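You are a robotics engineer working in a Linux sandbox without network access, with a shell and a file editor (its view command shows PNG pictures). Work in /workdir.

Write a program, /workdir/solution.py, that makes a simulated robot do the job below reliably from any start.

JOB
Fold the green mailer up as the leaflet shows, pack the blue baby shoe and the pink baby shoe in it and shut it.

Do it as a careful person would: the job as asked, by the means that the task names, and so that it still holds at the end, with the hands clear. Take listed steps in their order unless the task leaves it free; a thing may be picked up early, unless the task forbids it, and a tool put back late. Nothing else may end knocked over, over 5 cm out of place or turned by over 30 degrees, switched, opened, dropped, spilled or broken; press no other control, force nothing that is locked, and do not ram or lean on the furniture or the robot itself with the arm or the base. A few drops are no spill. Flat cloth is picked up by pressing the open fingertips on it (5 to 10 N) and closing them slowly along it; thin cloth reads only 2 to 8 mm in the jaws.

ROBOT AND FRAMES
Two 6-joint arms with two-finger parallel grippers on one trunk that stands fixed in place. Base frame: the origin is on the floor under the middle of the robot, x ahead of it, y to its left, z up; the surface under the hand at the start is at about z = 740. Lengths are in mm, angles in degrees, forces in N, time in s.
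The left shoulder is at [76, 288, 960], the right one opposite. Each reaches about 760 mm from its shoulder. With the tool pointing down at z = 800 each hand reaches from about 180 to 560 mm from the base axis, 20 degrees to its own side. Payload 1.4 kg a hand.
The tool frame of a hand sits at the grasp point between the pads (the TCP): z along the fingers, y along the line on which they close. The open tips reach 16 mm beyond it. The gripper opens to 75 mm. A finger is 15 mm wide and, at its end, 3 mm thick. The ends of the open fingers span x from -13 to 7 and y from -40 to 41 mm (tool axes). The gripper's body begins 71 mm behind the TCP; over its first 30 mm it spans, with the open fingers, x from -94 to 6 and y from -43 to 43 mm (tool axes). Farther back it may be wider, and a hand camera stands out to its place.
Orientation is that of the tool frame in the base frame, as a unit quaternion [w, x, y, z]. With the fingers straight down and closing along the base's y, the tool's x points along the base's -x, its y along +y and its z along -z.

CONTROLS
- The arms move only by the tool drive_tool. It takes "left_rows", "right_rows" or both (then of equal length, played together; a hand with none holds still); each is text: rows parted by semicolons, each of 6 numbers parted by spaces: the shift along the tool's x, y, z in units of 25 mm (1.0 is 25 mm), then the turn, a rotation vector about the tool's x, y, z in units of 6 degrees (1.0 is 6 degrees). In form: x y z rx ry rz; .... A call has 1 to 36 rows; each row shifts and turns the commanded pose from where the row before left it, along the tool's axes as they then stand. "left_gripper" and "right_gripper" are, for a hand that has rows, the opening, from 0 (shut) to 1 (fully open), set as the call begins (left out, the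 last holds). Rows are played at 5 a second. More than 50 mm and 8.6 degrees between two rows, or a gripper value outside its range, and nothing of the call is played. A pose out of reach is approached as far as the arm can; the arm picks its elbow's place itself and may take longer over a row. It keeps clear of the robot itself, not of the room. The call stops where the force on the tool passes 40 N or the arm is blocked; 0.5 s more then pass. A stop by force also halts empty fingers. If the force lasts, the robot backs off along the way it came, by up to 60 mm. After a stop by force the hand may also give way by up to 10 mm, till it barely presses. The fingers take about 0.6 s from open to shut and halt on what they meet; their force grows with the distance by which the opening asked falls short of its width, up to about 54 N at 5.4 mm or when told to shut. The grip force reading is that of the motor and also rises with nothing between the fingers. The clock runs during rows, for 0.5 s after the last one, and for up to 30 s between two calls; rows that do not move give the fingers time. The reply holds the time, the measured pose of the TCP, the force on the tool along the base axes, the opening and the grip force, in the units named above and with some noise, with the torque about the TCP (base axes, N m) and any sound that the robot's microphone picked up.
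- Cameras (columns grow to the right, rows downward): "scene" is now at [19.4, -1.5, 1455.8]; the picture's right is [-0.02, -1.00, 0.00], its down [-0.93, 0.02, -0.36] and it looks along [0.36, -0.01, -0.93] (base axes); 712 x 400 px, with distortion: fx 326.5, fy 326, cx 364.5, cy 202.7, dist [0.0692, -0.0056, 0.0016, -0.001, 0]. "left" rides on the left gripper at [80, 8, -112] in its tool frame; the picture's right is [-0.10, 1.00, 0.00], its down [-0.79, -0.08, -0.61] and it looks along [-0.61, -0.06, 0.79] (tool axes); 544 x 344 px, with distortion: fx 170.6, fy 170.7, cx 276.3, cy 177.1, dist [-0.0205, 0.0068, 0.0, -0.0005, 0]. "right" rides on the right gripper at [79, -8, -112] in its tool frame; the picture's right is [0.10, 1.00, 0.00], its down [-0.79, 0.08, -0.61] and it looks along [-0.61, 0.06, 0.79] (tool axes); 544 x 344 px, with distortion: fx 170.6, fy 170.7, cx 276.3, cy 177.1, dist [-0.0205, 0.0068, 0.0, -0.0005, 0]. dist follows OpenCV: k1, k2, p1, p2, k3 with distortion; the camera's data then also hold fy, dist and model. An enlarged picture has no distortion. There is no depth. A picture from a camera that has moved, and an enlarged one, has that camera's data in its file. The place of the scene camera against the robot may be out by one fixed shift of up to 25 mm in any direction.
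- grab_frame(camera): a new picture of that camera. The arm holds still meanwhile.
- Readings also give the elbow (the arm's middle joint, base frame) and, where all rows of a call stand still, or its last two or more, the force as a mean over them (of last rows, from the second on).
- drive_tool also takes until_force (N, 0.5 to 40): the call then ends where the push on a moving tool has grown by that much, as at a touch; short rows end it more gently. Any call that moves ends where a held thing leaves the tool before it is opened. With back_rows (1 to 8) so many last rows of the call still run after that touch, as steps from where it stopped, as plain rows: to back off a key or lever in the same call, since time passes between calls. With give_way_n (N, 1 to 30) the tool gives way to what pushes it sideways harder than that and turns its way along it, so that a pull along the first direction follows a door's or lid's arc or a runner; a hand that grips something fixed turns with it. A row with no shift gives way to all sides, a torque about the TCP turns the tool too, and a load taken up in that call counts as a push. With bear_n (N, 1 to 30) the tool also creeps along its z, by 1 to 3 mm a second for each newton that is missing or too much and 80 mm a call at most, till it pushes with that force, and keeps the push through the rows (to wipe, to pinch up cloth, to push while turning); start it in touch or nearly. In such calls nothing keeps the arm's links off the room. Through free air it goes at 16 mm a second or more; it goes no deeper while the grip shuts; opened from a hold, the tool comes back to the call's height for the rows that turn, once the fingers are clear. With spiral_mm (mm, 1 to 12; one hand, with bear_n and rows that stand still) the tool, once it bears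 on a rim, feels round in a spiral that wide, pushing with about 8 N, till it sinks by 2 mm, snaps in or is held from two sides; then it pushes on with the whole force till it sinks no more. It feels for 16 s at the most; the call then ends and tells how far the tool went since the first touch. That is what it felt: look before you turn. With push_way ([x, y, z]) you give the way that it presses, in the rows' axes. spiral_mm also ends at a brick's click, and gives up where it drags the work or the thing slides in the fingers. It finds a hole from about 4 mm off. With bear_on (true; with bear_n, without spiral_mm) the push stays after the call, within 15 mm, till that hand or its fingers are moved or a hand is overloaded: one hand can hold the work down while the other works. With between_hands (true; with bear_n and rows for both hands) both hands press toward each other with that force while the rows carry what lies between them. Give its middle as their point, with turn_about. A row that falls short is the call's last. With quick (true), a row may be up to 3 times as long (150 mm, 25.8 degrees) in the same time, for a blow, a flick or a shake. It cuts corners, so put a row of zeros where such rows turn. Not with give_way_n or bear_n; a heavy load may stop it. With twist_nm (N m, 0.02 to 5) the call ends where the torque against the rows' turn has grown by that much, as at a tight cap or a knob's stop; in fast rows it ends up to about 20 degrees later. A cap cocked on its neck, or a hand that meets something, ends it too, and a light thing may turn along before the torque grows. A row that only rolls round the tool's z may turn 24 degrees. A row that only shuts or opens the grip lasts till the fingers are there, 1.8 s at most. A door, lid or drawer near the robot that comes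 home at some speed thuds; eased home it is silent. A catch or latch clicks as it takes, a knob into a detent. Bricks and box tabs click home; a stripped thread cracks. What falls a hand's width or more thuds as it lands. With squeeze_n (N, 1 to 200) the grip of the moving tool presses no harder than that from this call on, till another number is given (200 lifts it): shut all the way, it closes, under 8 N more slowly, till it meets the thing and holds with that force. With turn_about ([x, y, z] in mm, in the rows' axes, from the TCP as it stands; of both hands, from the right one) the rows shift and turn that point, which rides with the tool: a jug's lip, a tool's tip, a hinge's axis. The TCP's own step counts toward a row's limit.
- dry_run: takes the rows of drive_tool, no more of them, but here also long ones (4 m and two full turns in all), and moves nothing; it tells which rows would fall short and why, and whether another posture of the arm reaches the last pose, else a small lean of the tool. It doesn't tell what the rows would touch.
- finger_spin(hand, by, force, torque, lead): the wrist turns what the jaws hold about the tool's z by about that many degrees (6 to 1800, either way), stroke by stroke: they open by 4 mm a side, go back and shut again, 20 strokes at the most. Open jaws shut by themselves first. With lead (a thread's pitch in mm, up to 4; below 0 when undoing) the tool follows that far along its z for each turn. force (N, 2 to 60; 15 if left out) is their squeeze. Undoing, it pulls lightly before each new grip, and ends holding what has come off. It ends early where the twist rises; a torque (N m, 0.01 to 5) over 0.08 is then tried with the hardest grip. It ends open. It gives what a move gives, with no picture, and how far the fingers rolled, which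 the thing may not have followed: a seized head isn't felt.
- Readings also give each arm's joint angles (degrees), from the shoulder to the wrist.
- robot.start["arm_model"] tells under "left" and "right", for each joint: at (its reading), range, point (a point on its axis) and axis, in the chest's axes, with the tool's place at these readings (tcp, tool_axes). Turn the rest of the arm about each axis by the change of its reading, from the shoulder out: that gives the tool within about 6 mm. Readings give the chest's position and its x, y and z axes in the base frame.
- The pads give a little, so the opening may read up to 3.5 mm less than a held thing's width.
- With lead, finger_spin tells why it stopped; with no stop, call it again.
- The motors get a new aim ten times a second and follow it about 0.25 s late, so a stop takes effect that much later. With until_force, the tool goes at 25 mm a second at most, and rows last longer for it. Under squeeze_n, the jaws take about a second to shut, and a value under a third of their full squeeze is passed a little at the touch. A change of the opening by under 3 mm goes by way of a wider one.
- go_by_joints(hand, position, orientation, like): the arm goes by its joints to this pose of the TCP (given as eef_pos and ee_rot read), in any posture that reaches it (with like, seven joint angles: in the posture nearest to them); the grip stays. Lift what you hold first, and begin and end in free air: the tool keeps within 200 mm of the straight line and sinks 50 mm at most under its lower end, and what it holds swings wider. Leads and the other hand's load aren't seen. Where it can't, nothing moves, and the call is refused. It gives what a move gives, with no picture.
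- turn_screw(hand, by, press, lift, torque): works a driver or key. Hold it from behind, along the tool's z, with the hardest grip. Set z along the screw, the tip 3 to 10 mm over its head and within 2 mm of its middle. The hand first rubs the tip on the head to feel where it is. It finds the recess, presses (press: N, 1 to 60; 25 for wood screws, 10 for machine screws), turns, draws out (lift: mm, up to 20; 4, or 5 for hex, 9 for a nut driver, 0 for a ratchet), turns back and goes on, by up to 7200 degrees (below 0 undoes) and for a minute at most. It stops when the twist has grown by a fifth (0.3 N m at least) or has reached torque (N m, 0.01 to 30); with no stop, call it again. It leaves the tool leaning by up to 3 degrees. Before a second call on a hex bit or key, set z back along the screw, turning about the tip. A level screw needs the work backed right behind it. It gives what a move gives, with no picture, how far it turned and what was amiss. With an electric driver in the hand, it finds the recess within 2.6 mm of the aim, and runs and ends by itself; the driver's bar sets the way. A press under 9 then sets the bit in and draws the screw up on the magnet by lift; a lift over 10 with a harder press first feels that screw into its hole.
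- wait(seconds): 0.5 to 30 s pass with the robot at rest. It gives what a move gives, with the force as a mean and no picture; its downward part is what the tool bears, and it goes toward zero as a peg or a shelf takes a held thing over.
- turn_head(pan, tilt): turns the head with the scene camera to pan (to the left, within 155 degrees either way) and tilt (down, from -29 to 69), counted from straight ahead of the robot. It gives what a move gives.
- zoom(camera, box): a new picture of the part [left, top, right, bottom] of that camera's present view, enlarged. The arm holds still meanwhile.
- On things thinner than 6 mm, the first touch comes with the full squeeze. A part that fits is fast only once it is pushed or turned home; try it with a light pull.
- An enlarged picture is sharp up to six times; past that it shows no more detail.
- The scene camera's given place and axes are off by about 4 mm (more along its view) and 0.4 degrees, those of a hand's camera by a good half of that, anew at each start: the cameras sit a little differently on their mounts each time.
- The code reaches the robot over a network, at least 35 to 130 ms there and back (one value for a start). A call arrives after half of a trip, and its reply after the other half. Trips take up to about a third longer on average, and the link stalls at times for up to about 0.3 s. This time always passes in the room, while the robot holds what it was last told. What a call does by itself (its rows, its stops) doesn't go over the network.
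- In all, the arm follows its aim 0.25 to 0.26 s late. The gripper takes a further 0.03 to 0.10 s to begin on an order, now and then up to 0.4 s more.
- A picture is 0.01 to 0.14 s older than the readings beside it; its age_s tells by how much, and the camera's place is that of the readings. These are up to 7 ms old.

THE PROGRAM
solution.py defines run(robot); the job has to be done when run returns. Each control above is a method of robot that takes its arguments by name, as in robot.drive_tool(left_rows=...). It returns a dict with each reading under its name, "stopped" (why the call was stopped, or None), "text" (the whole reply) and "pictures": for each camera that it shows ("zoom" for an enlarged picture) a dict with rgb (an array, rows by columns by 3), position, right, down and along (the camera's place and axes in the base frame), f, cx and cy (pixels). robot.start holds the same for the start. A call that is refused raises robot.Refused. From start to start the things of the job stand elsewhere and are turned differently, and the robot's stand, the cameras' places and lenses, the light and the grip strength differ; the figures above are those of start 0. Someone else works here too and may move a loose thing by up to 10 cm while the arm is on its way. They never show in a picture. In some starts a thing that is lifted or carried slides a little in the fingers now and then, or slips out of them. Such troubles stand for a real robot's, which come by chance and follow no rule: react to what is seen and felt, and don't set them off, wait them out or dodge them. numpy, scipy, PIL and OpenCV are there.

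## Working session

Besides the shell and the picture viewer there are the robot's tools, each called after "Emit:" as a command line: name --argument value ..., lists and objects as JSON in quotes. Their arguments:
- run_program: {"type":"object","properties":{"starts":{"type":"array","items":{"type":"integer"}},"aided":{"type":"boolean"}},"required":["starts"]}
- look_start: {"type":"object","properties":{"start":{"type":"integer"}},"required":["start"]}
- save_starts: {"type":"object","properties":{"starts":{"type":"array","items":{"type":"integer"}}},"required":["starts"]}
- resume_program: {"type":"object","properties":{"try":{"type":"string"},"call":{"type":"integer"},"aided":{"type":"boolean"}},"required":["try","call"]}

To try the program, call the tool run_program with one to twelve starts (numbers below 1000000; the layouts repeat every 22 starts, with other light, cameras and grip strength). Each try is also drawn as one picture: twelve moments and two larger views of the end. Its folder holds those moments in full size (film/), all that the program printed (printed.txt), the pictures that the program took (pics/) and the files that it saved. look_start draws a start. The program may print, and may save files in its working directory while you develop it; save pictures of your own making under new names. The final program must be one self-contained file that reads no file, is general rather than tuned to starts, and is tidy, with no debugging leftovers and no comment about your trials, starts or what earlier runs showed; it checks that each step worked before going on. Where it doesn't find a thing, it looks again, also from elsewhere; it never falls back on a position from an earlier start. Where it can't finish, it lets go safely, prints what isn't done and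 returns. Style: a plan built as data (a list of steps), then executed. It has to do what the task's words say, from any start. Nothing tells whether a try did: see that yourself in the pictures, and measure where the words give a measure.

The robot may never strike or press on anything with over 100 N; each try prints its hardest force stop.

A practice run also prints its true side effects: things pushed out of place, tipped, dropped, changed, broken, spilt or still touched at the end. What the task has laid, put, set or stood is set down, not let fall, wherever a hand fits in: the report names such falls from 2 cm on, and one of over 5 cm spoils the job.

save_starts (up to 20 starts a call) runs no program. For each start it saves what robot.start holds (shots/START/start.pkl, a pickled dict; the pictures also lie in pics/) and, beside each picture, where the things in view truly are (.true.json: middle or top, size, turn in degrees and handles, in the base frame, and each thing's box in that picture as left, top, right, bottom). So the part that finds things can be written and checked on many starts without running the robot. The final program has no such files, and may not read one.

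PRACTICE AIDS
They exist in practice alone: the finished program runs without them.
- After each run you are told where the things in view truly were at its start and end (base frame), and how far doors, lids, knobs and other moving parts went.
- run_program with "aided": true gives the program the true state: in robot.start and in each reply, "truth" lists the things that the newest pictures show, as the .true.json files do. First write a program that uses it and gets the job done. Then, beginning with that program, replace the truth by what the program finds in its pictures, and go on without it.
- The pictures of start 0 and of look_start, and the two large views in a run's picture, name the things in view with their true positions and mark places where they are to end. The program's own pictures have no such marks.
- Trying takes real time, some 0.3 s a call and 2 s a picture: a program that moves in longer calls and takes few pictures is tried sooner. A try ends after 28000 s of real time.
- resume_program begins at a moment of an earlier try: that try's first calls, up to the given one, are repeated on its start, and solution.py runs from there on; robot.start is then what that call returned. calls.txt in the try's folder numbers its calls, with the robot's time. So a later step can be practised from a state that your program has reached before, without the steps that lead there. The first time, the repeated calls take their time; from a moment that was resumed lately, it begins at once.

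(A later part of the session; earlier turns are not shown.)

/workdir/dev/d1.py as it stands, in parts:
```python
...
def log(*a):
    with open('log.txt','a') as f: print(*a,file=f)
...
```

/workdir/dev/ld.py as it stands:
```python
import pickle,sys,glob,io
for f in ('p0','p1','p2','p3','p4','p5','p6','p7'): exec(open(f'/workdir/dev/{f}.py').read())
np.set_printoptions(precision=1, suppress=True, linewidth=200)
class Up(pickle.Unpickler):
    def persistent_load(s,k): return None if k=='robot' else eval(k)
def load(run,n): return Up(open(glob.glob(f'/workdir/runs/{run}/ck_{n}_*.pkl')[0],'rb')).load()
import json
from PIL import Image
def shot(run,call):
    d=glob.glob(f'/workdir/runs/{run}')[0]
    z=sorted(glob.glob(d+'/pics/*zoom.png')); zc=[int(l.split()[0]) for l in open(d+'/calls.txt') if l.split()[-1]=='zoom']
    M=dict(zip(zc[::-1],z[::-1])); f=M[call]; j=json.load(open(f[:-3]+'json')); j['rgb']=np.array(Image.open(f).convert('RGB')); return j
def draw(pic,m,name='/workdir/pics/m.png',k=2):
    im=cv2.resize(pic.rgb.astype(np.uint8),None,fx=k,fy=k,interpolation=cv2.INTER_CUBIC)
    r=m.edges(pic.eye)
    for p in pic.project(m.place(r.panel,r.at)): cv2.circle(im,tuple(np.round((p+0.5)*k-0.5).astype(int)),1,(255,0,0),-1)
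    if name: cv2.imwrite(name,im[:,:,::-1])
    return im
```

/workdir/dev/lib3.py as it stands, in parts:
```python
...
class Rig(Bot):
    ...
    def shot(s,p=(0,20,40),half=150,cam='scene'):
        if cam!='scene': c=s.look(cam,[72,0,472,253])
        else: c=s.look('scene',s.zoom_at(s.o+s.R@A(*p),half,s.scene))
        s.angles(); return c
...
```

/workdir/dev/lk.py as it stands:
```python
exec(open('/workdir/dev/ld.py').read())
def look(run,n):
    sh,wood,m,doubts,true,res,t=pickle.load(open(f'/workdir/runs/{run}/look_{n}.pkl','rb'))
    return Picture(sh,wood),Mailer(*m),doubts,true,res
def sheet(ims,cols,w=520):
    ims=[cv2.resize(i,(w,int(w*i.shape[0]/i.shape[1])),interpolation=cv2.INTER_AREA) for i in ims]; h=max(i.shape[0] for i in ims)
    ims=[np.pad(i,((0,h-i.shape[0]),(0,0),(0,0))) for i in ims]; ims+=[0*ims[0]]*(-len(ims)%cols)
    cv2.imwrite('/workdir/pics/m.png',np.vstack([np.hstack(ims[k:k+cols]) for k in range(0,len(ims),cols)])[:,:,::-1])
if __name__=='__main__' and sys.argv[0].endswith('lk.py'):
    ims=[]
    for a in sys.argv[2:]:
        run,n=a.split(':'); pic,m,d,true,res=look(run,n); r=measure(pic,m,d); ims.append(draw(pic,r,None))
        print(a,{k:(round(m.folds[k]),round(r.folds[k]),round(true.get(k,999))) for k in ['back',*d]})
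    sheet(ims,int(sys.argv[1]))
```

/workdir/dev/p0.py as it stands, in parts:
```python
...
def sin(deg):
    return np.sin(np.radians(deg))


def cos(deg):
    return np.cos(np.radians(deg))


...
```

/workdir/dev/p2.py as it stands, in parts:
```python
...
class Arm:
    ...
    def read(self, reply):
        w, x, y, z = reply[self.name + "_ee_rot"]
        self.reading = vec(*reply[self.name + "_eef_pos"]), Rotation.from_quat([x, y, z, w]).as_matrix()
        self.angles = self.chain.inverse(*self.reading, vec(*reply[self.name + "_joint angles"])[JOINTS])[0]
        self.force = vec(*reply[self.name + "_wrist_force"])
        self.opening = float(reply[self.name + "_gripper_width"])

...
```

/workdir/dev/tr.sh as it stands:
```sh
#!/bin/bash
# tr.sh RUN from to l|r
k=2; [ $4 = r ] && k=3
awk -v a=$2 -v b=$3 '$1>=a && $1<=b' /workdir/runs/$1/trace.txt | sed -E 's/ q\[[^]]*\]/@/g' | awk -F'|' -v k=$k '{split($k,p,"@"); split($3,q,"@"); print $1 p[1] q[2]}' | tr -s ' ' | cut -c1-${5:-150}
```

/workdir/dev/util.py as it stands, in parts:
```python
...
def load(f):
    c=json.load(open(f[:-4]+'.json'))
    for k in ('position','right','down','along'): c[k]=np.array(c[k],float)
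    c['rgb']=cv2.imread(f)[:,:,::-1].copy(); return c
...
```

```bash
cd /workdir/dev; cat > ll.py <<'E'
#!/usr/bin/env python3
import re,sys,numpy as np
def rows(run):
    tr={int(l.split()[0]):l for l in open(f'/workdir/runs/{run}/trace.txt')}
    for l in open(f'/workdir/runs/{run}/lid.txt'):
        g=lambda k:float((re.findall(k+r'=(-?\d+)',l)+['nan'])[0])
        b=[np.array(s.replace(',',' ').split(),float) for s in re.findall(r'\[([^\]]*)\]',l)]; n=int(l.split()[0])
        r=tr[n-1].split('|')[2]; aim=np.array(re.findall(r'\[([^\]]*)\]',r)[0].split(),float)
        yield dict(n=n,b=g('bac'),L=g('lid'),T=g('tuc'),wl=g('Lwin'),wr=g('Rwin'),at=b[0],e=b[1],F=b[2],aim=aim,w=int(re.findall(r' w(\d+)',r)[0]))
def geo(b,L,T):
    d=lambda a:np.array([np.cos(np.radians(a)),np.sin(np.radians(a))])
    h=np.array([63.7,1.3])+72.3*d(b); c=h+123*d(b+L); return h,c,c+66*d(b+L+T),d(b+L+T),d(b+L+T-90)
if __name__=='__main__':
    for a in sys.argv[1:]:
        run,*rg=a.split(':'); print('==',run); R=list(rows(run)); R=R[int(rg[0]):int(rg[1])] if rg else R; x0=R[0]['at'][0]
        for r in R:
            h,c,t,al,no=geo(r['b'],r['L'],r['T']); p=(r['aim']+r['e'])[1:]-[r['at'][0]-x0,0]
            print('%d b%.0f L%.0f T%.0f w%.0f/%.0f dx%.0f tip(%.0f,%.0f) aim(%.0f,%.0f) e(%.0f,%.0f) Fz%.0f d%.0f off%.0f'%(r['n'],r['b'],r['L'],r['T'],r['wl'],r['wr'],r['at'][0]-x0,*t,*r['aim'][1:],*r['e'][1:],r['F'][2],(p-c)@al,(p-c)@no))
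E
chmod +x ll.py; ./ll.py 092_start54:0:5 092_start82:0:4 092_start82:6:20 092_start78:0:9 092_start51:0:9 091_start52:0:9 092_start50:0:3 092_start61:0:3 092_start63:0:3 092_start55:0:3 092_start65:0:3; python3 - <<'E'
import pickle,glob,re
for s in (50,51,54,55,78,59,61,62,63,65,82):
    n=int(re.findall(r'square the wings \[(\d+)',open(f'/workdir/runs/092_start{s}/log.txt').read())[0])
    sh,wood,m,d,true,res,t=pickle.load(open(f'/workdir/runs/092_start{s}/look_{n}.pkl','rb'))
    print(s,n,{k:(round(res[k]),round(true.get(k,999))) for k in ('back','lid','tuck','front')})
E
```

```text
== 092_start54
616 b84 L-3 T51 w89/nan dx0 tip(46,244) aim(52,238) e(1,2) Fz0 d58 off2
618 b84 L4 T98 w89/95 dx-1 tip(10,189) aim(19,195) e(-4,-7) Fz3 d60 off-2
620 b84 L0 T68 w89/95 dx-1 tip(26,227) aim(-9,176) e(7,4) Fz0 d68 off-54
622 b84 L8 T84 w89/95 dx-1 tip(1,201) aim(-24,157) e(15,9) Fz5 d72 off-35
624 b84 L7 T115 w89/95 dx-1 tip(10,167) aim(-31,139) e(26,14) Fz15 d84 off-7
== 092_start82
631 b84 L-3 T51 w90/nan dx0 tip(46,244) aim(52,238) e(1,4) Fz-0 d60 off3
635 b84 L0 T44 w89/94 dx0 tip(43,248) aim(19,194) e(-3,-9) Fz1 d34 off-60
637 b84 L4 T51 w89/94 dx-1 tip(26,239) aim(-9,176) e(10,8) Fz1 d47 off-58
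639 b87 L12 T50 w89/94 dx-1 tip(-8,229) aim(-24,157) e(16,9) Fz5 d32 off-53
== 092_start82
702 b84 L0 T47 w94/nan dx0 tip(41,245) aim(56,240) e(0,4) Fz-2 d54 off11
706 b84 L13 T86 wnan/95 dx0 tip(-10,192) aim(19,197) e(2,-3) Fz3 d35 off0
708 b88 L20 T90 w94/95 dx0 tip(-35,170) aim(-14,176) e(8,2) Fz1 d36 off-1
710 b88 L33 T88 w94/95 dx0 tip(-55,147) aim(-28,158) e(1,2) Fz3 d36 off-3
712 b88 L42 T92 w94/95 dx3 tip(-62,124) aim(-35,140) e(-2,1) Fz1 d38 off-2
714 b88 L41 T107 w93/95 dx4 tip(-48,114) aim(-38,122) e(1,-0) Fz3 d56 off-2
716 b88 L48 T111 w93/95 dx4 tip(-48,98) aim(-40,106) e(2,3) Fz4 d54 off-1
718 b88 L56 T115 w93/95 dx4 tip(-46,81) aim(-43,93) e(4,3) Fz6 d50 off0
721 b88 L74 T109 w93/95 dx4 tip(-50,46) aim(-48,78) e(2,1) Fz5 d33 off-0
724 b88 L82 T95 w93/95 dx-8 tip(-61,29) aim(6,90) e(0,-6) Fz1 d5 off-70
726 b88 L88 T91 w93/95 dx-9 tip(-60,16) aim(4,81) e(-1,-4) Fz2 d1 off-69
728 b88 L94 T86 w93/95 dx-9 tip(-59,3) aim(4,70) e(-1,0) Fz12 d-3 off-69
731 b88 L94 T86 w93/95 dx-9 tip(-59,3) aim(4,70) e(-1,-0) Fz12 d-3 off-68
733 b88 L94 Tnan w93/95 dx-9 tip(nan,nan) aim(-0,200) e(-9,-6) Fz1 dnan offnan
== 092_start78
597 b84 L0 T47 w90/nan dx0 tip(41,245) aim(63,243) e(1,4) Fz-1 d52 off19
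601 b84 L11 T90 w90/94 dx0 tip(-5,190) aim(18,195) e(2,-2) Fz4 d41 off0
603 b87 L16 T93 w90/94 dx0 tip(-24,175) aim(-10,176) e(9,5) Fz3 d43 off-1
605 b88 L30 T98 w90/94 dx0 tip(-45,143) aim(-25,157) e(2,0) Fz2 d40 off-1
607 b88 L39 T105 w90/94 dx0 tip(-48,120) aim(-31,139) e(-1,-1) Fz2 d41 off-1
609 b88 L33 T118 w90/94 dx0 tip(-31,122) aim(-34,122) e(3,1) Fz2 d66 off-0
611 b88 L40 T122 w90/94 dx0 tip(-32,108) aim(-36,106) e(3,3) Fz4 d66 off1
613 b88 L48 T126 w90/94 dx0 tip(-31,94) aim(-40,93) e(5,2) Fz6 d65 off3
615 b88 L61 T128 w90/94 dx0 tip(-31,71) aim(-44,77) e(7,4) Fz8 d56 off5
== 092_start51
691 b84 L0 T46 w94/nan dx0 tip(42,246) aim(69,244) e(2,5) Fz-2 d49 off24
695 b84 L12 T82 wnan/92 dx-1 tip(-8,198) aim(19,197) e(1,-2) Fz3 d37 off-1
697 b88 L19 T88 wnan/92 dx-1 tip(-33,174) aim(-15,176) e(9,4) Fz4 d37 off-2
699 b88 L33 T87 w94/92 dx-1 tip(-55,148) aim(-30,158) e(1,2) Fz3 d37 off-3
701 b88 L42 T93 w94/92 dx2 tip(-61,123) aim(-36,140) e(-2,-0) Fz3 d39 off-2
703 b88 L40 T107 w94/92 dx2 tip(-47,116) aim(-39,122) e(-1,-0) Fz3 d59 off-1
705 b88 L46 T112 w94/92 dx2 tip(-46,102) aim(-41,106) e(2,2) Fz5 d58 off-2
707 b88 L53 T120 w94/92 dx2 tip(-40,86) aim(-45,93) e(6,1) Fz5 d58 off2
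709 b91 L57 T130 w94/92 dx0 tip(-33,73) aim(-49,78) e(10,4) Fz6 d57 off5
== 091_start52
606 b84 L0 T46 w88/88 dx0 tip(42,246) aim(69,244) e(4,3) Fz-2 d47 off24
610 b84 L11 T84 w88/88 dx0 tip(-5,197) aim(19,196) e(-1,-0) Fz3 d43 off-1
612 b86 L16 T87 w88/88 dx0 tip(-22,183) aim(-11,176) e(10,7) Fz4 d46 off-4
614 b86 L29 T93 w88/88 dx0 tip(-42,154) aim(-26,157) e(2,1) Fz1 d48 off-4
616 b86 L38 T100 w88/88 dx0 tip(-48,130) aim(-33,139) e(-2,-1) Fz2 d50 off-3
618 b87 L36 T112 w88/88 dx0 tip(-37,123) aim(-36,122) e(2,1) Fz2 d63 off-3
620 b87 L43 T117 w88/88 dx0 tip(-37,107) aim(-38,106) e(3,4) Fz4 d62 off-1
622 b87 L53 T123 w88/88 dx0 tip(-35,87) aim(-41,93) e(5,0) Fz4 d60 off1
624 b87 L62 T121 w89/89 dx0 tip(-38,71) aim(-45,82) e(5,3) Fz6 d53 off2
== 092_start50
592 b84 L0 T48 w96/nan dx0 tip(40,245) aim(67,244) e(2,3) Fz-2 d48 off23
596 b84 L11 T89 wnan/93 dx0 tip(-5,191) aim(19,195) e(-2,-4) Fz3 d43 off-2
598 b87 L15 T89 wnan/93 dx0 tip(-23,181) aim(-10,176) e(7,6) Fz2 d46 off-3
== 092_start61
622 b84 L0 T49 w92/nan dx0 tip(39,244) aim(64,243) e(2,3) Fz-2 d49 off21
626 b84 L10 T88 wnan/94 dx0 tip(-3,194) aim(19,194) e(0,-1) Fz4 d44 off-2
628 b88 L13 T85 wnan/94 dx0 tip(-23,187) aim(-9,182) e(8,5) Fz1 d45 off-3
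== 092_start63
655 b84 L0 T47 w96/nan dx0 tip(41,245) aim(71,244) e(2,3) Fz-2 d46 off25
659 b84 L11 T87 wnan/94 dx0 tip(-5,193) aim(22,196) e(0,-2) Fz4 d38 off-0
661 b84 L22 T87 wnan/94 dx0 tip(-27,177) aim(-10,176) e(8,5) Fz2 d41 off-2
== 092_start55
636 b84 L0 T49 w95/nan dx0 tip(39,244) aim(66,244) e(2,4) Fz-1 d49 off25
640 b84 L11 T88 wnan/78 dx0 tip(-5,192) aim(16,195) e(1,-2) Fz3 d43 off-1
642 b88 L15 T91 wnan/78 dx0 tip(-25,177) aim(-12,176) e(8,6) Fz4 d45 off-1
== 092_start65
607 b84 L-1 T48 w92/nan dx0 tip(43,245) aim(65,243) e(1,4) Fz-2 d52 off19
611 b84 L10 T91 w92/78 dx0 tip(-3,190) aim(19,194) e(1,-3) Fz4 d43 off-2
613 b87 L14 T92 w92/78 dx0 tip(-20,179) aim(-8,176) e(9,6) Fz2 d44 off-3
50 585 {'back': (85, 999), 'lid': (1, 999), 'tuck': (48, 999), 'front': (87, 999)}
51 685 {'back': (89, 999), 'lid': (-6, 999), 'tuck': (48, 999), 'front': (87, 999)}
54 607 {'back': (85, 999), 'lid': (2, 999), 'tuck': (66, 999), 'front': (87, 999)}
55 629 {'back': (87, 999), 'lid': (-1, 999), 'tuck': (45, 999), 'front': (87, 999)}
78 591 {'back': (85, 999), 'lid': (1, 999), 'tuck': (51, 999), 'front': (87, 999)}
59 590 {'back': (85, 999), 'lid': (2, 999), 'tuck': (43, 999), 'front': (90, 999)}
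61 613 {'back': (83, 999), 'lid': (4, 999), 'tuck': (50, 999), 'front': (90, 999)}
62 572 {'back': (84, 999), 'lid': (1, 999), 'tuck': (46, 999), 'front': (87, 999)}
63 646 {'back': (85, 999), 'lid': (-1, 999), 'tuck': (49, 999), 'front': (87, 999)}
65 598 {'back': (83, 999), 'lid': (4, 999), 'tuck': (49, 999), 'front': (90, 999)}
82 624 {'back': (84, 999), 'lid': (2, 999), 'tuck': (66, 999), 'front': (90, 999)}
```

```bash
cd /workdir/dev; grep -A8 "^square the wings" ../runs/092_start61/log.txt | cut -c1-170; grep -n "raise_lid\|pin" ../runs/092_start61/trace.txt | tail -12 | sed -E 's/ q\[[^]]*\]//g' | tr -s ' '| cut -c1-190;  grep -B3 -A14 "^fold the right wall over" ../runs/092_start75/log.txt | cut -c1-220; python3 - <<'E'
import re,subprocess,glob
exec(open('/workdir/dev/lk.py').read().split("if __name__")[0])
ims=[]
for s in (51,61):
    n=int(re.findall(r'peek held \[(\d+)',open(f'/workdir/runs/092_start{s}/log.txt').read())[-1]); ims.append(shot(f'092_start{s}',n)['rgb'])
L=open('/workdir/runs/092_start75/log.txt').read()
for n in re.findall(r'peek  \[(\d+)',L)[:2]: ims.append(shot('092_start75',int(n))['rgb'])
sheet(ims,2,700)
E
```

```text
square the wings [613 1233s] 409,13,271 d(-0,-2,0) lid=4/-0
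  provoke 61 tuck
  FAILED shut the lid with its tuck inside :: it measures lid 57 degrees [] [657 1301s] 410,16,271 d(-0,-2,-0) bac=88/89 lid=57/56 tuc=50/31
    peek held [668 1336s] 409,16,271 d(-79,15,-43) tilt6 lid=57/23 tuc=50/40
  FAILED raise the lid :: it measures lid 40 degrees [] [672 1343s] 426,21,281 d(-1,-3,0) lid=40/41 tuc=46/41
337:398 811.0 pin>press | l [148. 0. 3.2] e[3.6 -2.2 -4.1] F[0.7 3.1 11.7] w0 | r [63. 22. 67.7] e[0.9 1.6 -0.4] F[0.8 0. 2. ] w75 
338:399 812.4 pin>press | l [148. 0. 3.2] e[3.8 -3.4 -5.7] F[1.3 2.8 22.4] w0 | r [63. 22. 67.7] e[0.9 1.7 -0.4] F[0.5 0. 1.5] w75 
552:658 1307.5 take_hold>pin | l [83. -50. 89.] e[3.1 -5.5 -0.4] F[-0.7 -0.1 1.5] w0 | r [235.1 -34.9 125. ] e[1.7 -0.6 -0.5] F[-0.6 -1.6 0.5] w75 
553:659 1309.4 pin>press | l [83. -50. 77.] e[1.3 -0.3 -0.3] F[0.2 -0.1 1.2] w0 | r [235.1 -34.9 125. ] e[1.7 -0.5 -0.5] F[0.5 -1.2 0. ] w75 
554:660 1310.6 pin>press | l [83. -50. 77.] e[5.6 -1.2 -9.3] F[0.8 -0.1 0.6] w0 | r [235.1 -34.9 125. ] e[1.7 -0.5 -0.5] F[-0. -1.3 0.2] w75 
555:661 1311.9 pin>press | l [83. -50. 77.] e[14.1 -1.6 -22. ] F[-1. -1.6 0.3] w0 | r [235.1 -34.9 125. ] e[1.6 -0.5 -0.6] F[-0.1 -1.6 0.8] w75 
556:662 1313.2 pin>press | l [83. -50. 77.] e[23.5 -1. -34.7] F[-0.1 -2.5 0.8] w0 | r [235.1 -34.9 125. ] e[1.6 -0.5 -0.6] F[-0.6 -0.5 0.5] w75 
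557:663 1314.4 pin>press | l [83. -50. 77.] e[32.8 -1.9 -44.9] F[-1.1 -0.1 1.7] w0 | r [235.1 -34.9 125. ] e[1.6 -0.5 -0.6] F[-0.4 -1.7 0.5] w75 
558:665 1318.2 raise_lid | l [83.1 -49.9 77. ] e[33.3 -2. -45.5] F[0. -0.8 0.2] w0 | r [54. -59.9 113.4] e[1.7 -5.6 -1. ] F[0.4 -0.7 1.3] w0 
559:666 1325.1 raise_lid | l [83.1 -49.9 77. ] e[33.4 -1.8 -45.6] F[0. -0.5 0. ] w0 | r [54. 92.5 213. ] e[1.2 2.6 -1. ] F[-0.2 -4.1 -0.8] w0 
560:667 1335.7 raise_lid | l [83.1 -49.9 77. ] e[33.5 -1.8 -45.8] F[-0.4 -0.6 0.6] w0 | r [54. 92.5 213. ] e[1.2 2.8 -1. ] F[0.1 -2.2 0.7] w0 
561:669 1340.5 raise_lid | l [83.1 -49.9 77. ] e[33.5 -1.7 -45.8] F[-0.1 -0.4 -0.4] w0 | r [164. -8.1 189.2] e[-0.8 2.4 -0.6] F[-1.5 -2.5 0.4] w0 
stand the back wall upright [353 659s] 389,95,-91 d(-3,13,-0) bac=84/84 RBear=97/88 Lwin=22/19
fold the right front ear in [370 701s] 388,95,-91 d(-4,13,-0) RFear=91/-9
stand the front wall upright [385 734s] 388,95,-91 d(-4,13,-0) fro=87/87 RFear=91/94
fold the right wall over the ears  [431 810s] 389,95,-91 d(-4,12,0) RFear=90/90 RBear=90/88 Rout=96/90 Rtop=90/79 Rinn=85/19
lay the left wing back [448 847s] 390,97,-91 d(-4,12,-0) fro=90/87 Rinn=85/102 Lwin=-0/19
  FAILED fold the left wall over the ears until it clicks :: a move was cut short (stopped in row 2 (left hand): the force on the tool passed its limit at 42 N (the readings are from after the stop); the command ['roll_s
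    [478]  l aim [88.  36.6 25.3] err [0. 0. 0.] F [ 1.1 -7.4 14.2] w8
    [478]  r aim [ 86.6 -12.6  47. ] err [-6.3  7.7 -0.9] F [-0.4 -0.6  5.1] w9
    peek  [479 898s] 390,97,-91 d(-14,8,2) LBear=88/90 Lout=0/90 Ltop=0/61 Linn=14/119
  FAILED fold the left wall over the ears until it clicks :: a move was cut short (stopped in row 5 (left hand): the force on the tool passed its limit at 41 N (the readings are from after the stop); the command ['roll_s
    [510]  l aim [69.2 36.  50.7] err [0. 0. 0.] F [-1.2 -9.6 17.6] w66
    [510]  r aim [ 85.  -12.2  47. ] err [-3.7  6.  -1. ] F [-0.2  2.   0.7] w9
    peek  [511 954s] 418,103,-95 d(-14,11,1) LFear=91/89 Lout=50/83 Ltop=43/0 Linn=71/121
  FAILED fold the left wall over the ears until it clicks :: the left wall is not between the fingers [] [536 1013s] 455,125,-93 d(-4,11,-0) Rinn=85/106 Lout=38/42 Ltop=43/4 Linn=43/80
    [536]  l aim [ 89.2  30.3 144.8] err [ 1.   2.6 -1.7] F [ 0.7 -0.5 -1.9] w75
    [536]  r aim [ 85.3 -12.6  47. ] err [ 1.7  1.  -4.1] F [ 4.  -5.3 20. ] w9
    peek  [537 1013s] 455,125,-93 d(-8,15,2)
  FAILED fold the left wall over the ears until it clicks :: the left inner wall does not click home [] [576 1085s] 460,126,-95 d(-4,12,-0) Rtop=90/73 Lout=47/51
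```

View /workdir/pics/m.png

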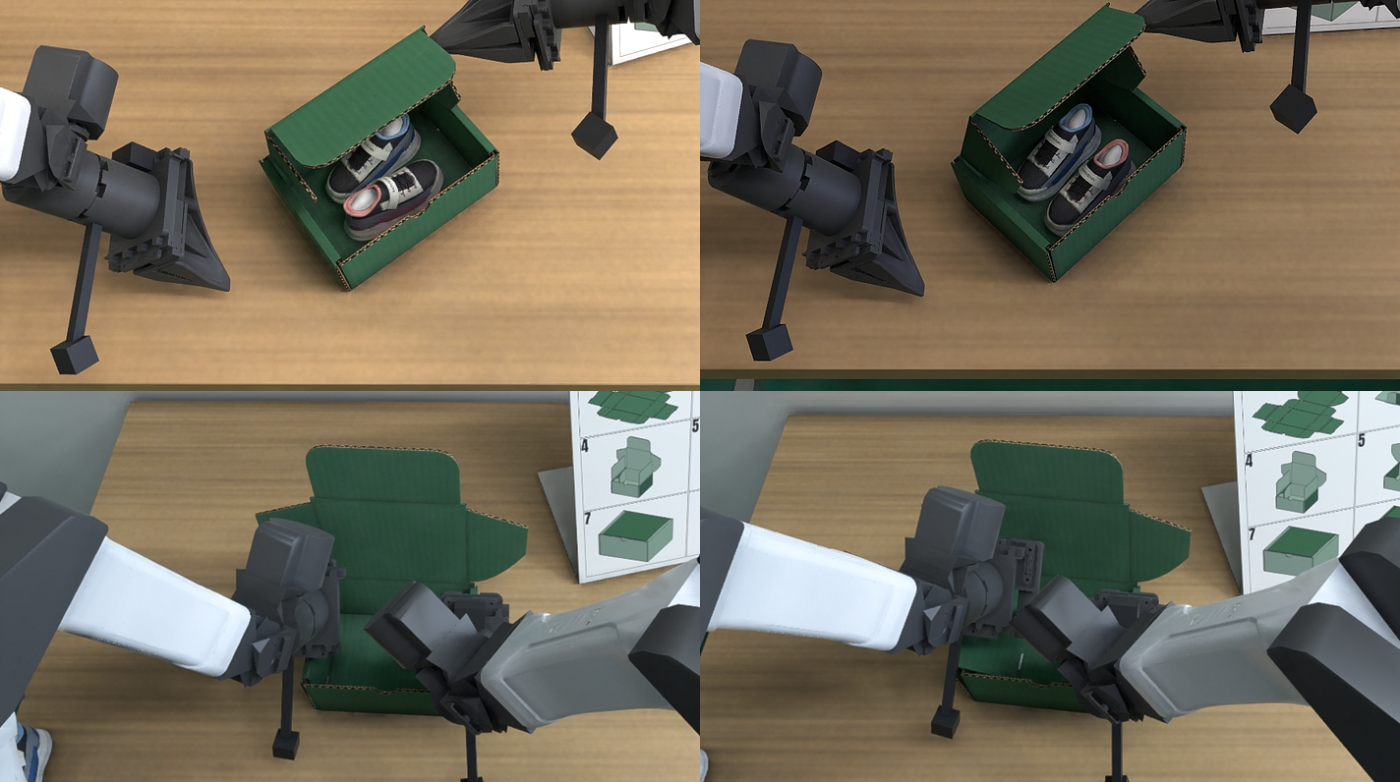

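```bash
cd /workdir/dev; ./tr.sh 092_start75 458 478 l 120; cat > seat.py <<'E'
import re,glob,sys,numpy as np
for run in sorted(glob.glob('/workdir/runs/'+sys.argv[1])):
    out=[];cur=None
    L=open(run+'/trace.txt').readlines()
    for i,l in enumerate(L):
        f=l.split()[2]
        if 'seat' in f:
            if cur is None: cur=[]; out.append(cur)
            cur.append(l)
        else: cur=None
    for c in out:
        P=lambda l,k:[np.array(x.split(),float) for x in re.findall(r'\[([^\]]*)\]',l.split('|')[k])[:3]]
        k=1 if abs(P(c[-1],1)[0][1]-23)<abs(P(c[-1],2)[0][1]-23) and P(c[-1],1)[0][0]<120 else 2
        w=re.findall(r' w(\d+)',c[1].split('|')[k])[0]
        s=' '.join('%d:%d%s'%((P(l,k)[0]+P(l,k)[1])[2],np.linalg.norm(P(l,k)[2]),'*'*l.count('click')) for l in c[2:] if np.linalg.norm(P(l,k)[2])>8 or 'click' in l)
        a=P(c[-2],k); print(run[-2:],'lr'[k-1],'w'+w,'u%.0f v%.0f'%tuple((a[0]+a[1])[:2]),s)
E
python3 seat.py '092*'
```

```text
458 871.8 roll_side l [70. 22. 52.1] e[-4.4 3.7 1.1] F[0.9 -2.2 1.5] w75 
459 873.1 roll_side>grip l [70. 22. 52.1] e[-3.1 3.6 0.7] F[1.3 -2.7 0.5] w66 
460 874.3 roll_side l [63.4 22. 51. ] e[0. 2.9 0.7] F[1.8 -3. 5.7] w66 
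461 875.5 roll_side>grip l [63.4 22. 51. ] e[0.3 3. 0.7] F[1.9 -3.5 4.7] w66 
462 877.1 roll_side l [64.7 22. 38.6] e[-2.4 4. 4.5] F[0. -11. 17.2] w62 
463 878.3 roll_side>grip l [64.7 22. 38.6] e[0.1 3.3 0.9] F[-0.3 0.6 2.3] w59 
464 879.9 roll_side l [74.8 22. 27.4] e[-6.8 4.9 3.3] F[-5.6 -5.9 7.4] w52 
465 882.3 seat>grip l [74.8 22. 27.4] e[8.5 3.7 0. ] F[1.9 1.3 1.6] w17 
466 884.1 seat>grip l [74.8 22. 27.4] e[11.9 3.8 -0.3] F[5.5 -1.7 1.4] w9 
467 885.7 roll_side>seat l [86.6 23. 18. ] e[3.2 5.8 6.3] F[2. -13. 27.7] w8 
468 886.7 roll_side>seat l [86.6 23. 16. ] e[3.6 5. 6.2] F[1.2 -13.5 30. ] w8 
469 887.7 roll_side>seat l [86.6 23. 14. ] e[4. 4.6 6.3] F[2.5 -16.9 32.7] w8 
470 888.5 roll_side>seat l [86.6 23. 16. ] e[3.3 5.7 6.4] F[3. -13.7 29.4] w8 
471 890.2 seat>grip l [86.6 23. 16. ] e[3.2 5.9 6.4] F[3.4 -14. 28.8] w8 
472 891.6 seat>grip l [86.6 23. 16. ] e[3.2 6.1 6.6] F[2.6 -14. 29.3] w8 
473 892.8 roll_side>seat l [89.8 23. 20. ] e[0.2 7.4 5. ] F[0. -9.4 16.2] w8 
474 893.8 roll_side>seat l [89.8 23. 18. ] e[0.2 7.1 6.5] F[-0.2 -8.3 21.6] w8 
475 894.8 roll_side>seat l [89.8 23. 16. ] e[0.3 6.5 6.5] F[2.1 -15.1 29.2] w8 
476 895.8 roll_side>seat l [89.8 23. 14. ] e[0.7 5.5 6.6] F[1.7 -15.5 31.2] w8 
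477 896.8 roll_side>seat l [89.8 23. 12. ] e[0.1 8.3 8.6] F[1.7 -14. 29.5] w8 
478 897.8 roll_side>seat l [89.8 23. 10. ] e[-1.9 13.6 15.3] F[1.1 -7.4 14.2] w8 stopped in row 2 (left hand): the force
50 r w9 u86 v29 23:10 20:9 17:17 16:23 15:28 14:27 13:32**
50 l w9 u87 v30 23:8 18:9 17:24 16:29 15:31**
51 r w9 u86 v29 24:8 17:12 15:22 15:27 14:32 12:33 10:34**
51 l w9 u85 v30 18:11 16:24 15:28 14:31**
54 r w10 u85 v31 25:9 21:10 17:11 16:22 15:26 14:30 13:32**
54 l w9 u85 v30 23:11 20:11 18:19 17:26 16:28 13:32**
55 r w9 u85 v29 23:8 19:8 17:16 16:21 15:26 14:30**
55 l w10 u85 v29 22:9 19:13 18:21 18:28 17:27 15:32**
59 r w10 u86 v29 16:15 16:20 15:24 14:29**
59 l w10 u85 v29 18:10 16:21 15:27 14:31**
61 r w9 u86 v28 22:10 19:10 16:15 15:22 14:27 13:30 11:32**
61 l w9 u86 v31 23:9 20:8 18:13 17:22 16:29 14:31 12:33**
62 r w9 u86 v29 23:9 20:11 17:14 16:20 15:26 15:28 13:30 11:31**
62 l w9 u86 v29 23:9 20:9 18:24 17:27 15:32 13:34**
63 r w10 u86 v30 17:18 16:23 16:28 15:32 12:32 11:33 10:38**
63 l w9 u86 v30 17:15 16:21 15:25 14:30**
65 r w10 u86 v30 23:10 20:10 17:10 15:24 14:26 13:29 11:31**
65 l w9 u84 v29 23:12 19:12 17:24 17:30 15:32 12:32**
75 r w10 u85 v30 25:9 21:10 18:12 17:21 16:24 15:30 14:31**
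75 l w9 u90 v31 24:30 22:32 20:36 22:32 22:32 22:32 25:18 24:23 22:32 20:34 20:32 25:16
75 l w70 u100 v25 32:14 32:13 32:12 32:13
75 l w72 u71 v33 36:11 36:8 36:10 36:8
78 r w10 u85 v30 22:9 18:8 16:21 15:26 14:31 13:31**
78 l w10 u85 v27 23:8 19:8 17:19 16:28 15:30 12:33**
82 r w67 u91 v30 30:9 26:10 22:10 19:11 18:21 17:25 16:29 15:31 13:31 11:34 11:37**
82 l w9 u84 v29 21:9 18:12 17:28 14:32 12:32**
```

```bash
cd /workdir/dev; cat > roll.py <<'E'
import re,glob,sys,numpy as np
for run in sorted(glob.glob('/workdir/runs/'+sys.argv[1])):
    L=open(run+'/trace.txt').readlines()
    for i,l in enumerate(L):
        if 'seat' in l.split()[2] and 'seat' not in L[i-1].split()[2]:
            P=lambda l,k:[np.array(x.split(),float) for x in re.findall(r'\[([^\]]*)\]',l.split('|')[k])[:4]]
            k=1 if abs(P(l,1)[0][2]-27.4)<1 else 2
            W=lambda l:re.findall(r' w(\d+)',l.split('|')[k])[0]
            print(run[-2:],'lr'[k-1],' | '.join('%d,%d F%d,%d w%s'%(*P(x,k)[1][::2].round(),*P(x,k)[2][::2].round(),W(x)) for x in (L[i-7],L[i-5],L[i-3],L[i-1],L[i],L[i+1])),P(L[i+2],k)[3].astype(int))
E
python3 roll.py '092*'; grep -n "^47[0-8] " ../runs/092_start75/trace.txt | sed -E 's/.*\| r/r/' | tr -s ' ' | cut -c1-100 | sed -n '1p;6p;9p'
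```

```text
50 r -7,3 F1,1 w75 | -4,3 F2,2 w60 | 2,3 F0,4 w45 | -3,3 F-1,2 w40 | 7,1 F3,4 w8 | 7,1 F4,3 w9 [ 40  31 120  -3 115  35]
50 l -6,4 F1,1 w75 | -3,3 F2,0 w60 | 3,2 F2,3 w45 | -2,3 F-1,3 w38 | 8,1 F7,6 w8 | 8,1 F4,2 w9 [ 35  29 125  -8 109  29]
51 r -7,5 F2,2 w75 | -4,4 F2,2 w60 | 1,4 F1,2 w45 | -4,5 F-2,3 w38 | 7,3 F3,5 w8 | 7,3 F3,3 w9 [ 40  32 119  -2 114  36]
51 l -6,3 F2,2 w75 | -2,2 F2,1 w60 | 2,2 F0,3 w45 | -3,2 F0,2 w38 | 7,0 F2,3 w9 | 7,0 F4,1 w9 [ 34  28 127  -8 111  32]
54 r -7,6 F2,2 w75 | -3,5 F2,1 w60 | 1,5 F0,3 w45 | -3,5 F-2,4 w38 | 7,3 F5,4 w8 | 7,3 F4,5 w10 [ 39  32 119  -2 114  34]
54 l -6,4 F1,1 w75 | -4,4 F2,1 w60 | 0,3 F0,4 w45 | -4,4 F0,3 w38 | 6,3 F4,5 w8 | 6,2 F4,3 w9 [ 36  30 124  -6 113  28]
55 r -5,4 F2,2 w75 | -3,3 F2,1 w60 | 1,4 F0,2 w45 | -2,4 F-2,2 w38 | 8,2 F5,5 w8 | 7,2 F2,3 w9 [ 40  31 120  -3 116  34]
55 l -5,2 F-1,1 w66 | -1,2 F0,4 w65 | 1,0 F-3,0 w53 | 0,1 F0,0 w38 | 7,1 F3,2 w8 | 7,1 F2,0 w10 [ 34  30 124  -7 111  28]
59 r -8,5 F2,2 w75 | -4,4 F2,1 w60 | 1,3 F2,2 w45 | -3,3 F-1,3 w38 | 7,2 F4,4 w8 | 7,2 F4,2 w10 [ 40  30 122  -5 114  35]
59 l -6,3 F1,2 w75 | -3,2 F0,2 w60 | 2,2 F0,3 w45 | -3,3 F-1,3 w38 | 7,1 F4,4 w8 | 7,1 F5,4 w10 [ 35  31 123  -4 112  28]
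61 r -7,3 F3,2 w75 | -4,2 F2,2 w60 | 2,2 F0,4 w45 | -3,2 F-1,2 w38 | 8,0 F4,4 w8 | 8,0 F3,2 w9 [ 40  32 119  -2 115  34]
61 l -7,4 F1,2 w75 | -3,4 F3,1 w60 | 2,4 F2,3 w45 | -2,4 F-1,3 w38 | 8,3 F3,5 w8 | 8,2 F5,5 w9 [ 36  28 126  -9 113  31]
62 r -5,3 F1,2 w75 | -2,3 F2,2 w60 | 1,3 F0,3 w45 | -2,4 F-1,3 w38 | 7,2 F5,6 w8 | 7,2 F3,5 w9 [ 40  33 118   0 114  34]
62 l -6,4 F2,2 w75 | -2,2 F2,1 w60 | 2,2 F0,4 w45 | -3,3 F-1,2 w38 | 7,2 F4,4 w8 | 7,1 F3,2 w9 [ 36  27 128 -11 113  29]
63 r -8,4 F2,2 w75 | -4,3 F3,1 w60 | 0,3 F2,4 w45 | -4,5 F-1,5 w38 | 7,3 F4,2 w8 | 6,3 F4,3 w10 [ 40  33 118  -3 117  30]
63 l -6,4 F2,3 w75 | -2,4 F2,2 w60 | 3,4 F1,3 w45 | -2,4 F-1,4 w37 | 8,2 F5,4 w8 | 8,2 F2,3 w9 [ 36  30 122  -6 114  24]
65 r -8,5 F2,1 w75 | -4,3 F2,1 w60 | 1,4 F0,4 w45 | -3,3 F0,2 w38 | 8,1 F6,4 w8 | 8,1 F1,3 w10 [ 42  35 114   2 115  33]
65 l -5,3 F1,2 w75 | -3,3 F2,2 w60 | 1,2 F-1,3 w45 | -2,3 F-1,2 w38 | 6,1 F5,5 w8 | 6,1 F2,3 w9 [ 31  27 129 -11 110  28]
75 r -7,6 F3,3 w75 | -4,5 F3,1 w60 | 1,6 F0,4 w45 | -2,5 F-1,3 w38 | 7,4 F4,6 w8 | 7,4 F3,4 w10 [ 50  36 109   4 121  45]
75 l -4,1 F1,2 w75 | 0,1 F2,6 w66 | -2,4 F0,17 w62 | -7,3 F-6,7 w52 | 8,0 F2,2 w17 | 12,0 F6,1 w9 [ 24  21 139 -20 104  21]
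75 l -1,1 F1,0 w74 | 4,2 F2,4 w70 | 19,4 F6,12 w70 | 24,6 F5,19 w70 | 24,6 F5,18 w70 | 26,5 F6,10 w70 [ 16  28 124 -13 102   9]
75 l -2,0 F0,1 w75 | 2,0 F1,3 w73 | 7,8 F3,23 w73 | -2,13 F1,28 w73 | -2,13 F1,27 w72 | -4,10 F0,9 w72 [ 16  28 123 -15  95  12]
78 r -7,3 F2,1 w75 | -4,2 F3,1 w60 | 0,2 F0,2 w45 | -4,2 F-1,2 w39 | 7,0 F6,4 w8 | 7,0 F4,2 w10 [ 40  34 116   1 115  32]
78 l -7,4 F1,2 w75 | -3,3 F2,0 w60 | 0,3 F0,3 w45 | -4,4 F-2,3 w38 | 6,2 F4,2 w8 | 6,2 F4,4 w10 [ 34  27 128 -11 109  29]
82 r -7,5 F3,2 w75 | 1,3 F5,2 w67 | 2,12 F0,17 w66 | -3,19 F-2,28 w66 | -3,19 F-2,28 w66 | -4,21 F2,29 w67 [ 49  41 100  17 122  43]
82 l -5,2 F0,3 w75 | -3,2 F1,2 w60 | 0,1 F1,3 w45 | -3,1 F-2,3 w38 | 6,0 F3,3 w8 | 6,0 F4,1 w9 [ 23  25 135 -13 104  18]
r [86.6 -12.6 47. ] e[-5.5 4.4 -4.3] F[-0.3 -0.7 14.8] w9 q[56 29 119 -3 126 48] 
r [86.6 -12.6 47. ] e[-5.5 4.5 -4.2] F[-1.5 0.1 14. ] w9 q[56 29 119 -3 126 48] 
r [86.6 -12.6 47. ] e[-6.3 7.7 -0.9] F[-0.4 -0.6 5.1] w9 q[56 29 119 -4 127 49] stopped in row 2 (le
```

```bash
cd /workdir/dev; wc -l p*.py x.py; grep -n "    def \|^def \|^class " p6.py; cat x.py
```

```text
    86 p0.py
   138 p1.py
   115 p1_old.py
   292 p2.py
   249 p2_old.py
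   203 p3.py
   141 p3_old.py
    75 p4.py
   197 p5.py
    62 p5_old.py
   711 p6.py
   131 p7.py
     9 pic.py
    30 x.py
  2439 total
6:def ray(out, deg):
10:def leaning(outward, toward_robot):
15:def forking(toward_robot):
20:def finger(axes, opening, side):
25:def astride(angle, opening=FULL_OPENING):
33:def on_panel(panel, u, v, off, folds):
76:class Job:
79:    def __init__(self, robot):
87:    def look(self, doubts=None):
92:    def park(self, *arms):
106:    def let_go(self, arm):
119:    def withdraw(self, arm):
128:    def take_hold(self, arm, hold):
137:    def clear_hands(self):
151:    def recover(self, doubts):
159:    def pin(self, arm, pin):
165:    def clamp(self, arm):
175:    def back_up(self, arm):
177:        def behind(gap, u=-12):
188:    def survey(self, _):
193:    def calibrate(self, arm):
212:    def plan_room(self, _):
226:    def clear_way(self, _):
240:    def slide_blank(self, _):
255:    def stroke(self, goal):
277:    def centre(self, _):
301:    def pry(self, arm, flap):
319:    def lift_back(self, arm):
321:        def swing(angle):
333:    def bend(self, arm, swing, first, top, last, pace):
339:    def fold_back(self, arm):
340:        def swing(angle):
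341:            def ramp(angles, values):
351:    def fold_front(self, arm):
352:        def swing(angle):
364:    def turn_ear(self, arm, ear):
366:        def swing(angle, push=2.5):
379:    def right_back(self, arm):
380:        def swing(angle):
388:    def right_front(self, arm):
389:        def swing(angle):
398:    def lay_wing(self, arm):
400:        def swing(angle):
408:    def raise_side(self, arm):
410:        def rise(angle):
422:    def gather_side(self, arm):
428:    def roll_side(self, arm):
450:    def seat(self, arm, squeeze):
466:    def nearer_arm(self, shoe):
469:    def seek_shoe(self, colour):
482:    def shoe_under(self, arm, colour, *guesses):
487:    def grasp(self, arm, shoe, leans=(0, 10, 18, 26)):
497:    def pick_up(self, arm, colour):
524:    def set_down(self, arm, floor):
536:    def loose_besides(self, shoe):
539:    def parking(self, arm, shoe):
542:    def headroom(self, shoe, path):
547:    def carry(self, arm, shoe, spot):
558:    def bring_beside(self, arm, shoe):
565:    def filling(self):
571:    def pack(self, _, colour):
582:    def put_in(self, arm, colour):
600:    def behind_wing(self, angle, push=0, **folds):
602:        def point(off):
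607:    def fold_wing(self, arm):
609:        def swing(angle, push=3.5):
624:    def square_wings(self, _):
635:    def fold_tuck(self, arm):
637:        def roll(angle, lean, depth=12):
656:    def shut_lid(self, arm):
658:        def point(panel, v, off, lid, tuck=0):
661:        def on_tuck(lid, tuck, off=-2, push=3):
665:        def move(path, backing, pace=5):
694:    def raise_lid(self, arm):
696:        def swing(lid, tuck):
706:    def press_lid(self, arm):
ATTEMPTS=3; KEEP_GOING=False
def _after_move(r,h,*a,**k):
    fn=[f.name for f in traceback.extract_stack()]
    for n in ('shut_lid',):
        if n in fn and 'withdraw' not in fn:
            j=DEVJOB[0]; j.eyes.mailer_view(j.mailer); T=j.robot.truth; a=h.right
            with open('lid.txt','a') as f: print(j.robot.n,*['%s=%d'%(abbr(short(k)),round(v['now'])) for k,v in T.items() if 'now' in v and k in j.robot.fresh and any(w in k for w in('lid','tuck','back wall'))],T['green mailer']['centre'][:2],T['green mailer']['yaw'],'e',h.where(a)-h.aimed(a),'F',h.felt(a),file=f)
hook(Hands,'move_together',_after_move)
hook(Job,'filling',lambda r,j: log('  filling %.2f'%r))
_run_stage=run_stage
def run_stage(job,stage):
    global ATTEMPTS
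    ATTEMPTS=2 if [s is stage for s in PLAN].index(True)>=17 else 5
    return _run_stage(job,stage)
def _w(r,h,s):
    fn=[f.name for f in traceback.extract_stack()]
    if {'fold_wing','raise_lid'}&set(fn): peek(DEVJOB[0],'held')
hook(Hands,'wait',_w)
import os
START=int(re.findall(r'start(\d+)',os.getcwd()+' start0')[0]); PROVOKE={50:'tuck',61:'tuck',63:'tuck',55:'wing',65:'wing'}.get(START); SHUTS=[]
_on_panel=on_panel
def on_panel(panel,u,v,off,folds):
    fn=[f.name for f in traceback.extract_stack()]
    if PROVOKE=='tuck' and 'shut_lid' in fn and len(SHUTS)==1 and folds['lid']>25: folds={**folds,'tuck':min(folds['tuck'],84)}
    if PROVOKE=='wing' and 'fold_wing' in fn and not SHUTS and DEVJOB[0].hands.left in DEVJOB[0].holds: folds={**folds,'right wing':min(folds['right wing'],140)}
    return _on_panel(panel,u,v,off,folds)
_co=carry_out
def carry_out(job,step):
    if step.name.startswith('shut the lid'): SHUTS.append(1); log('  provoke',START,PROVOKE)
    _co(job,step)
```

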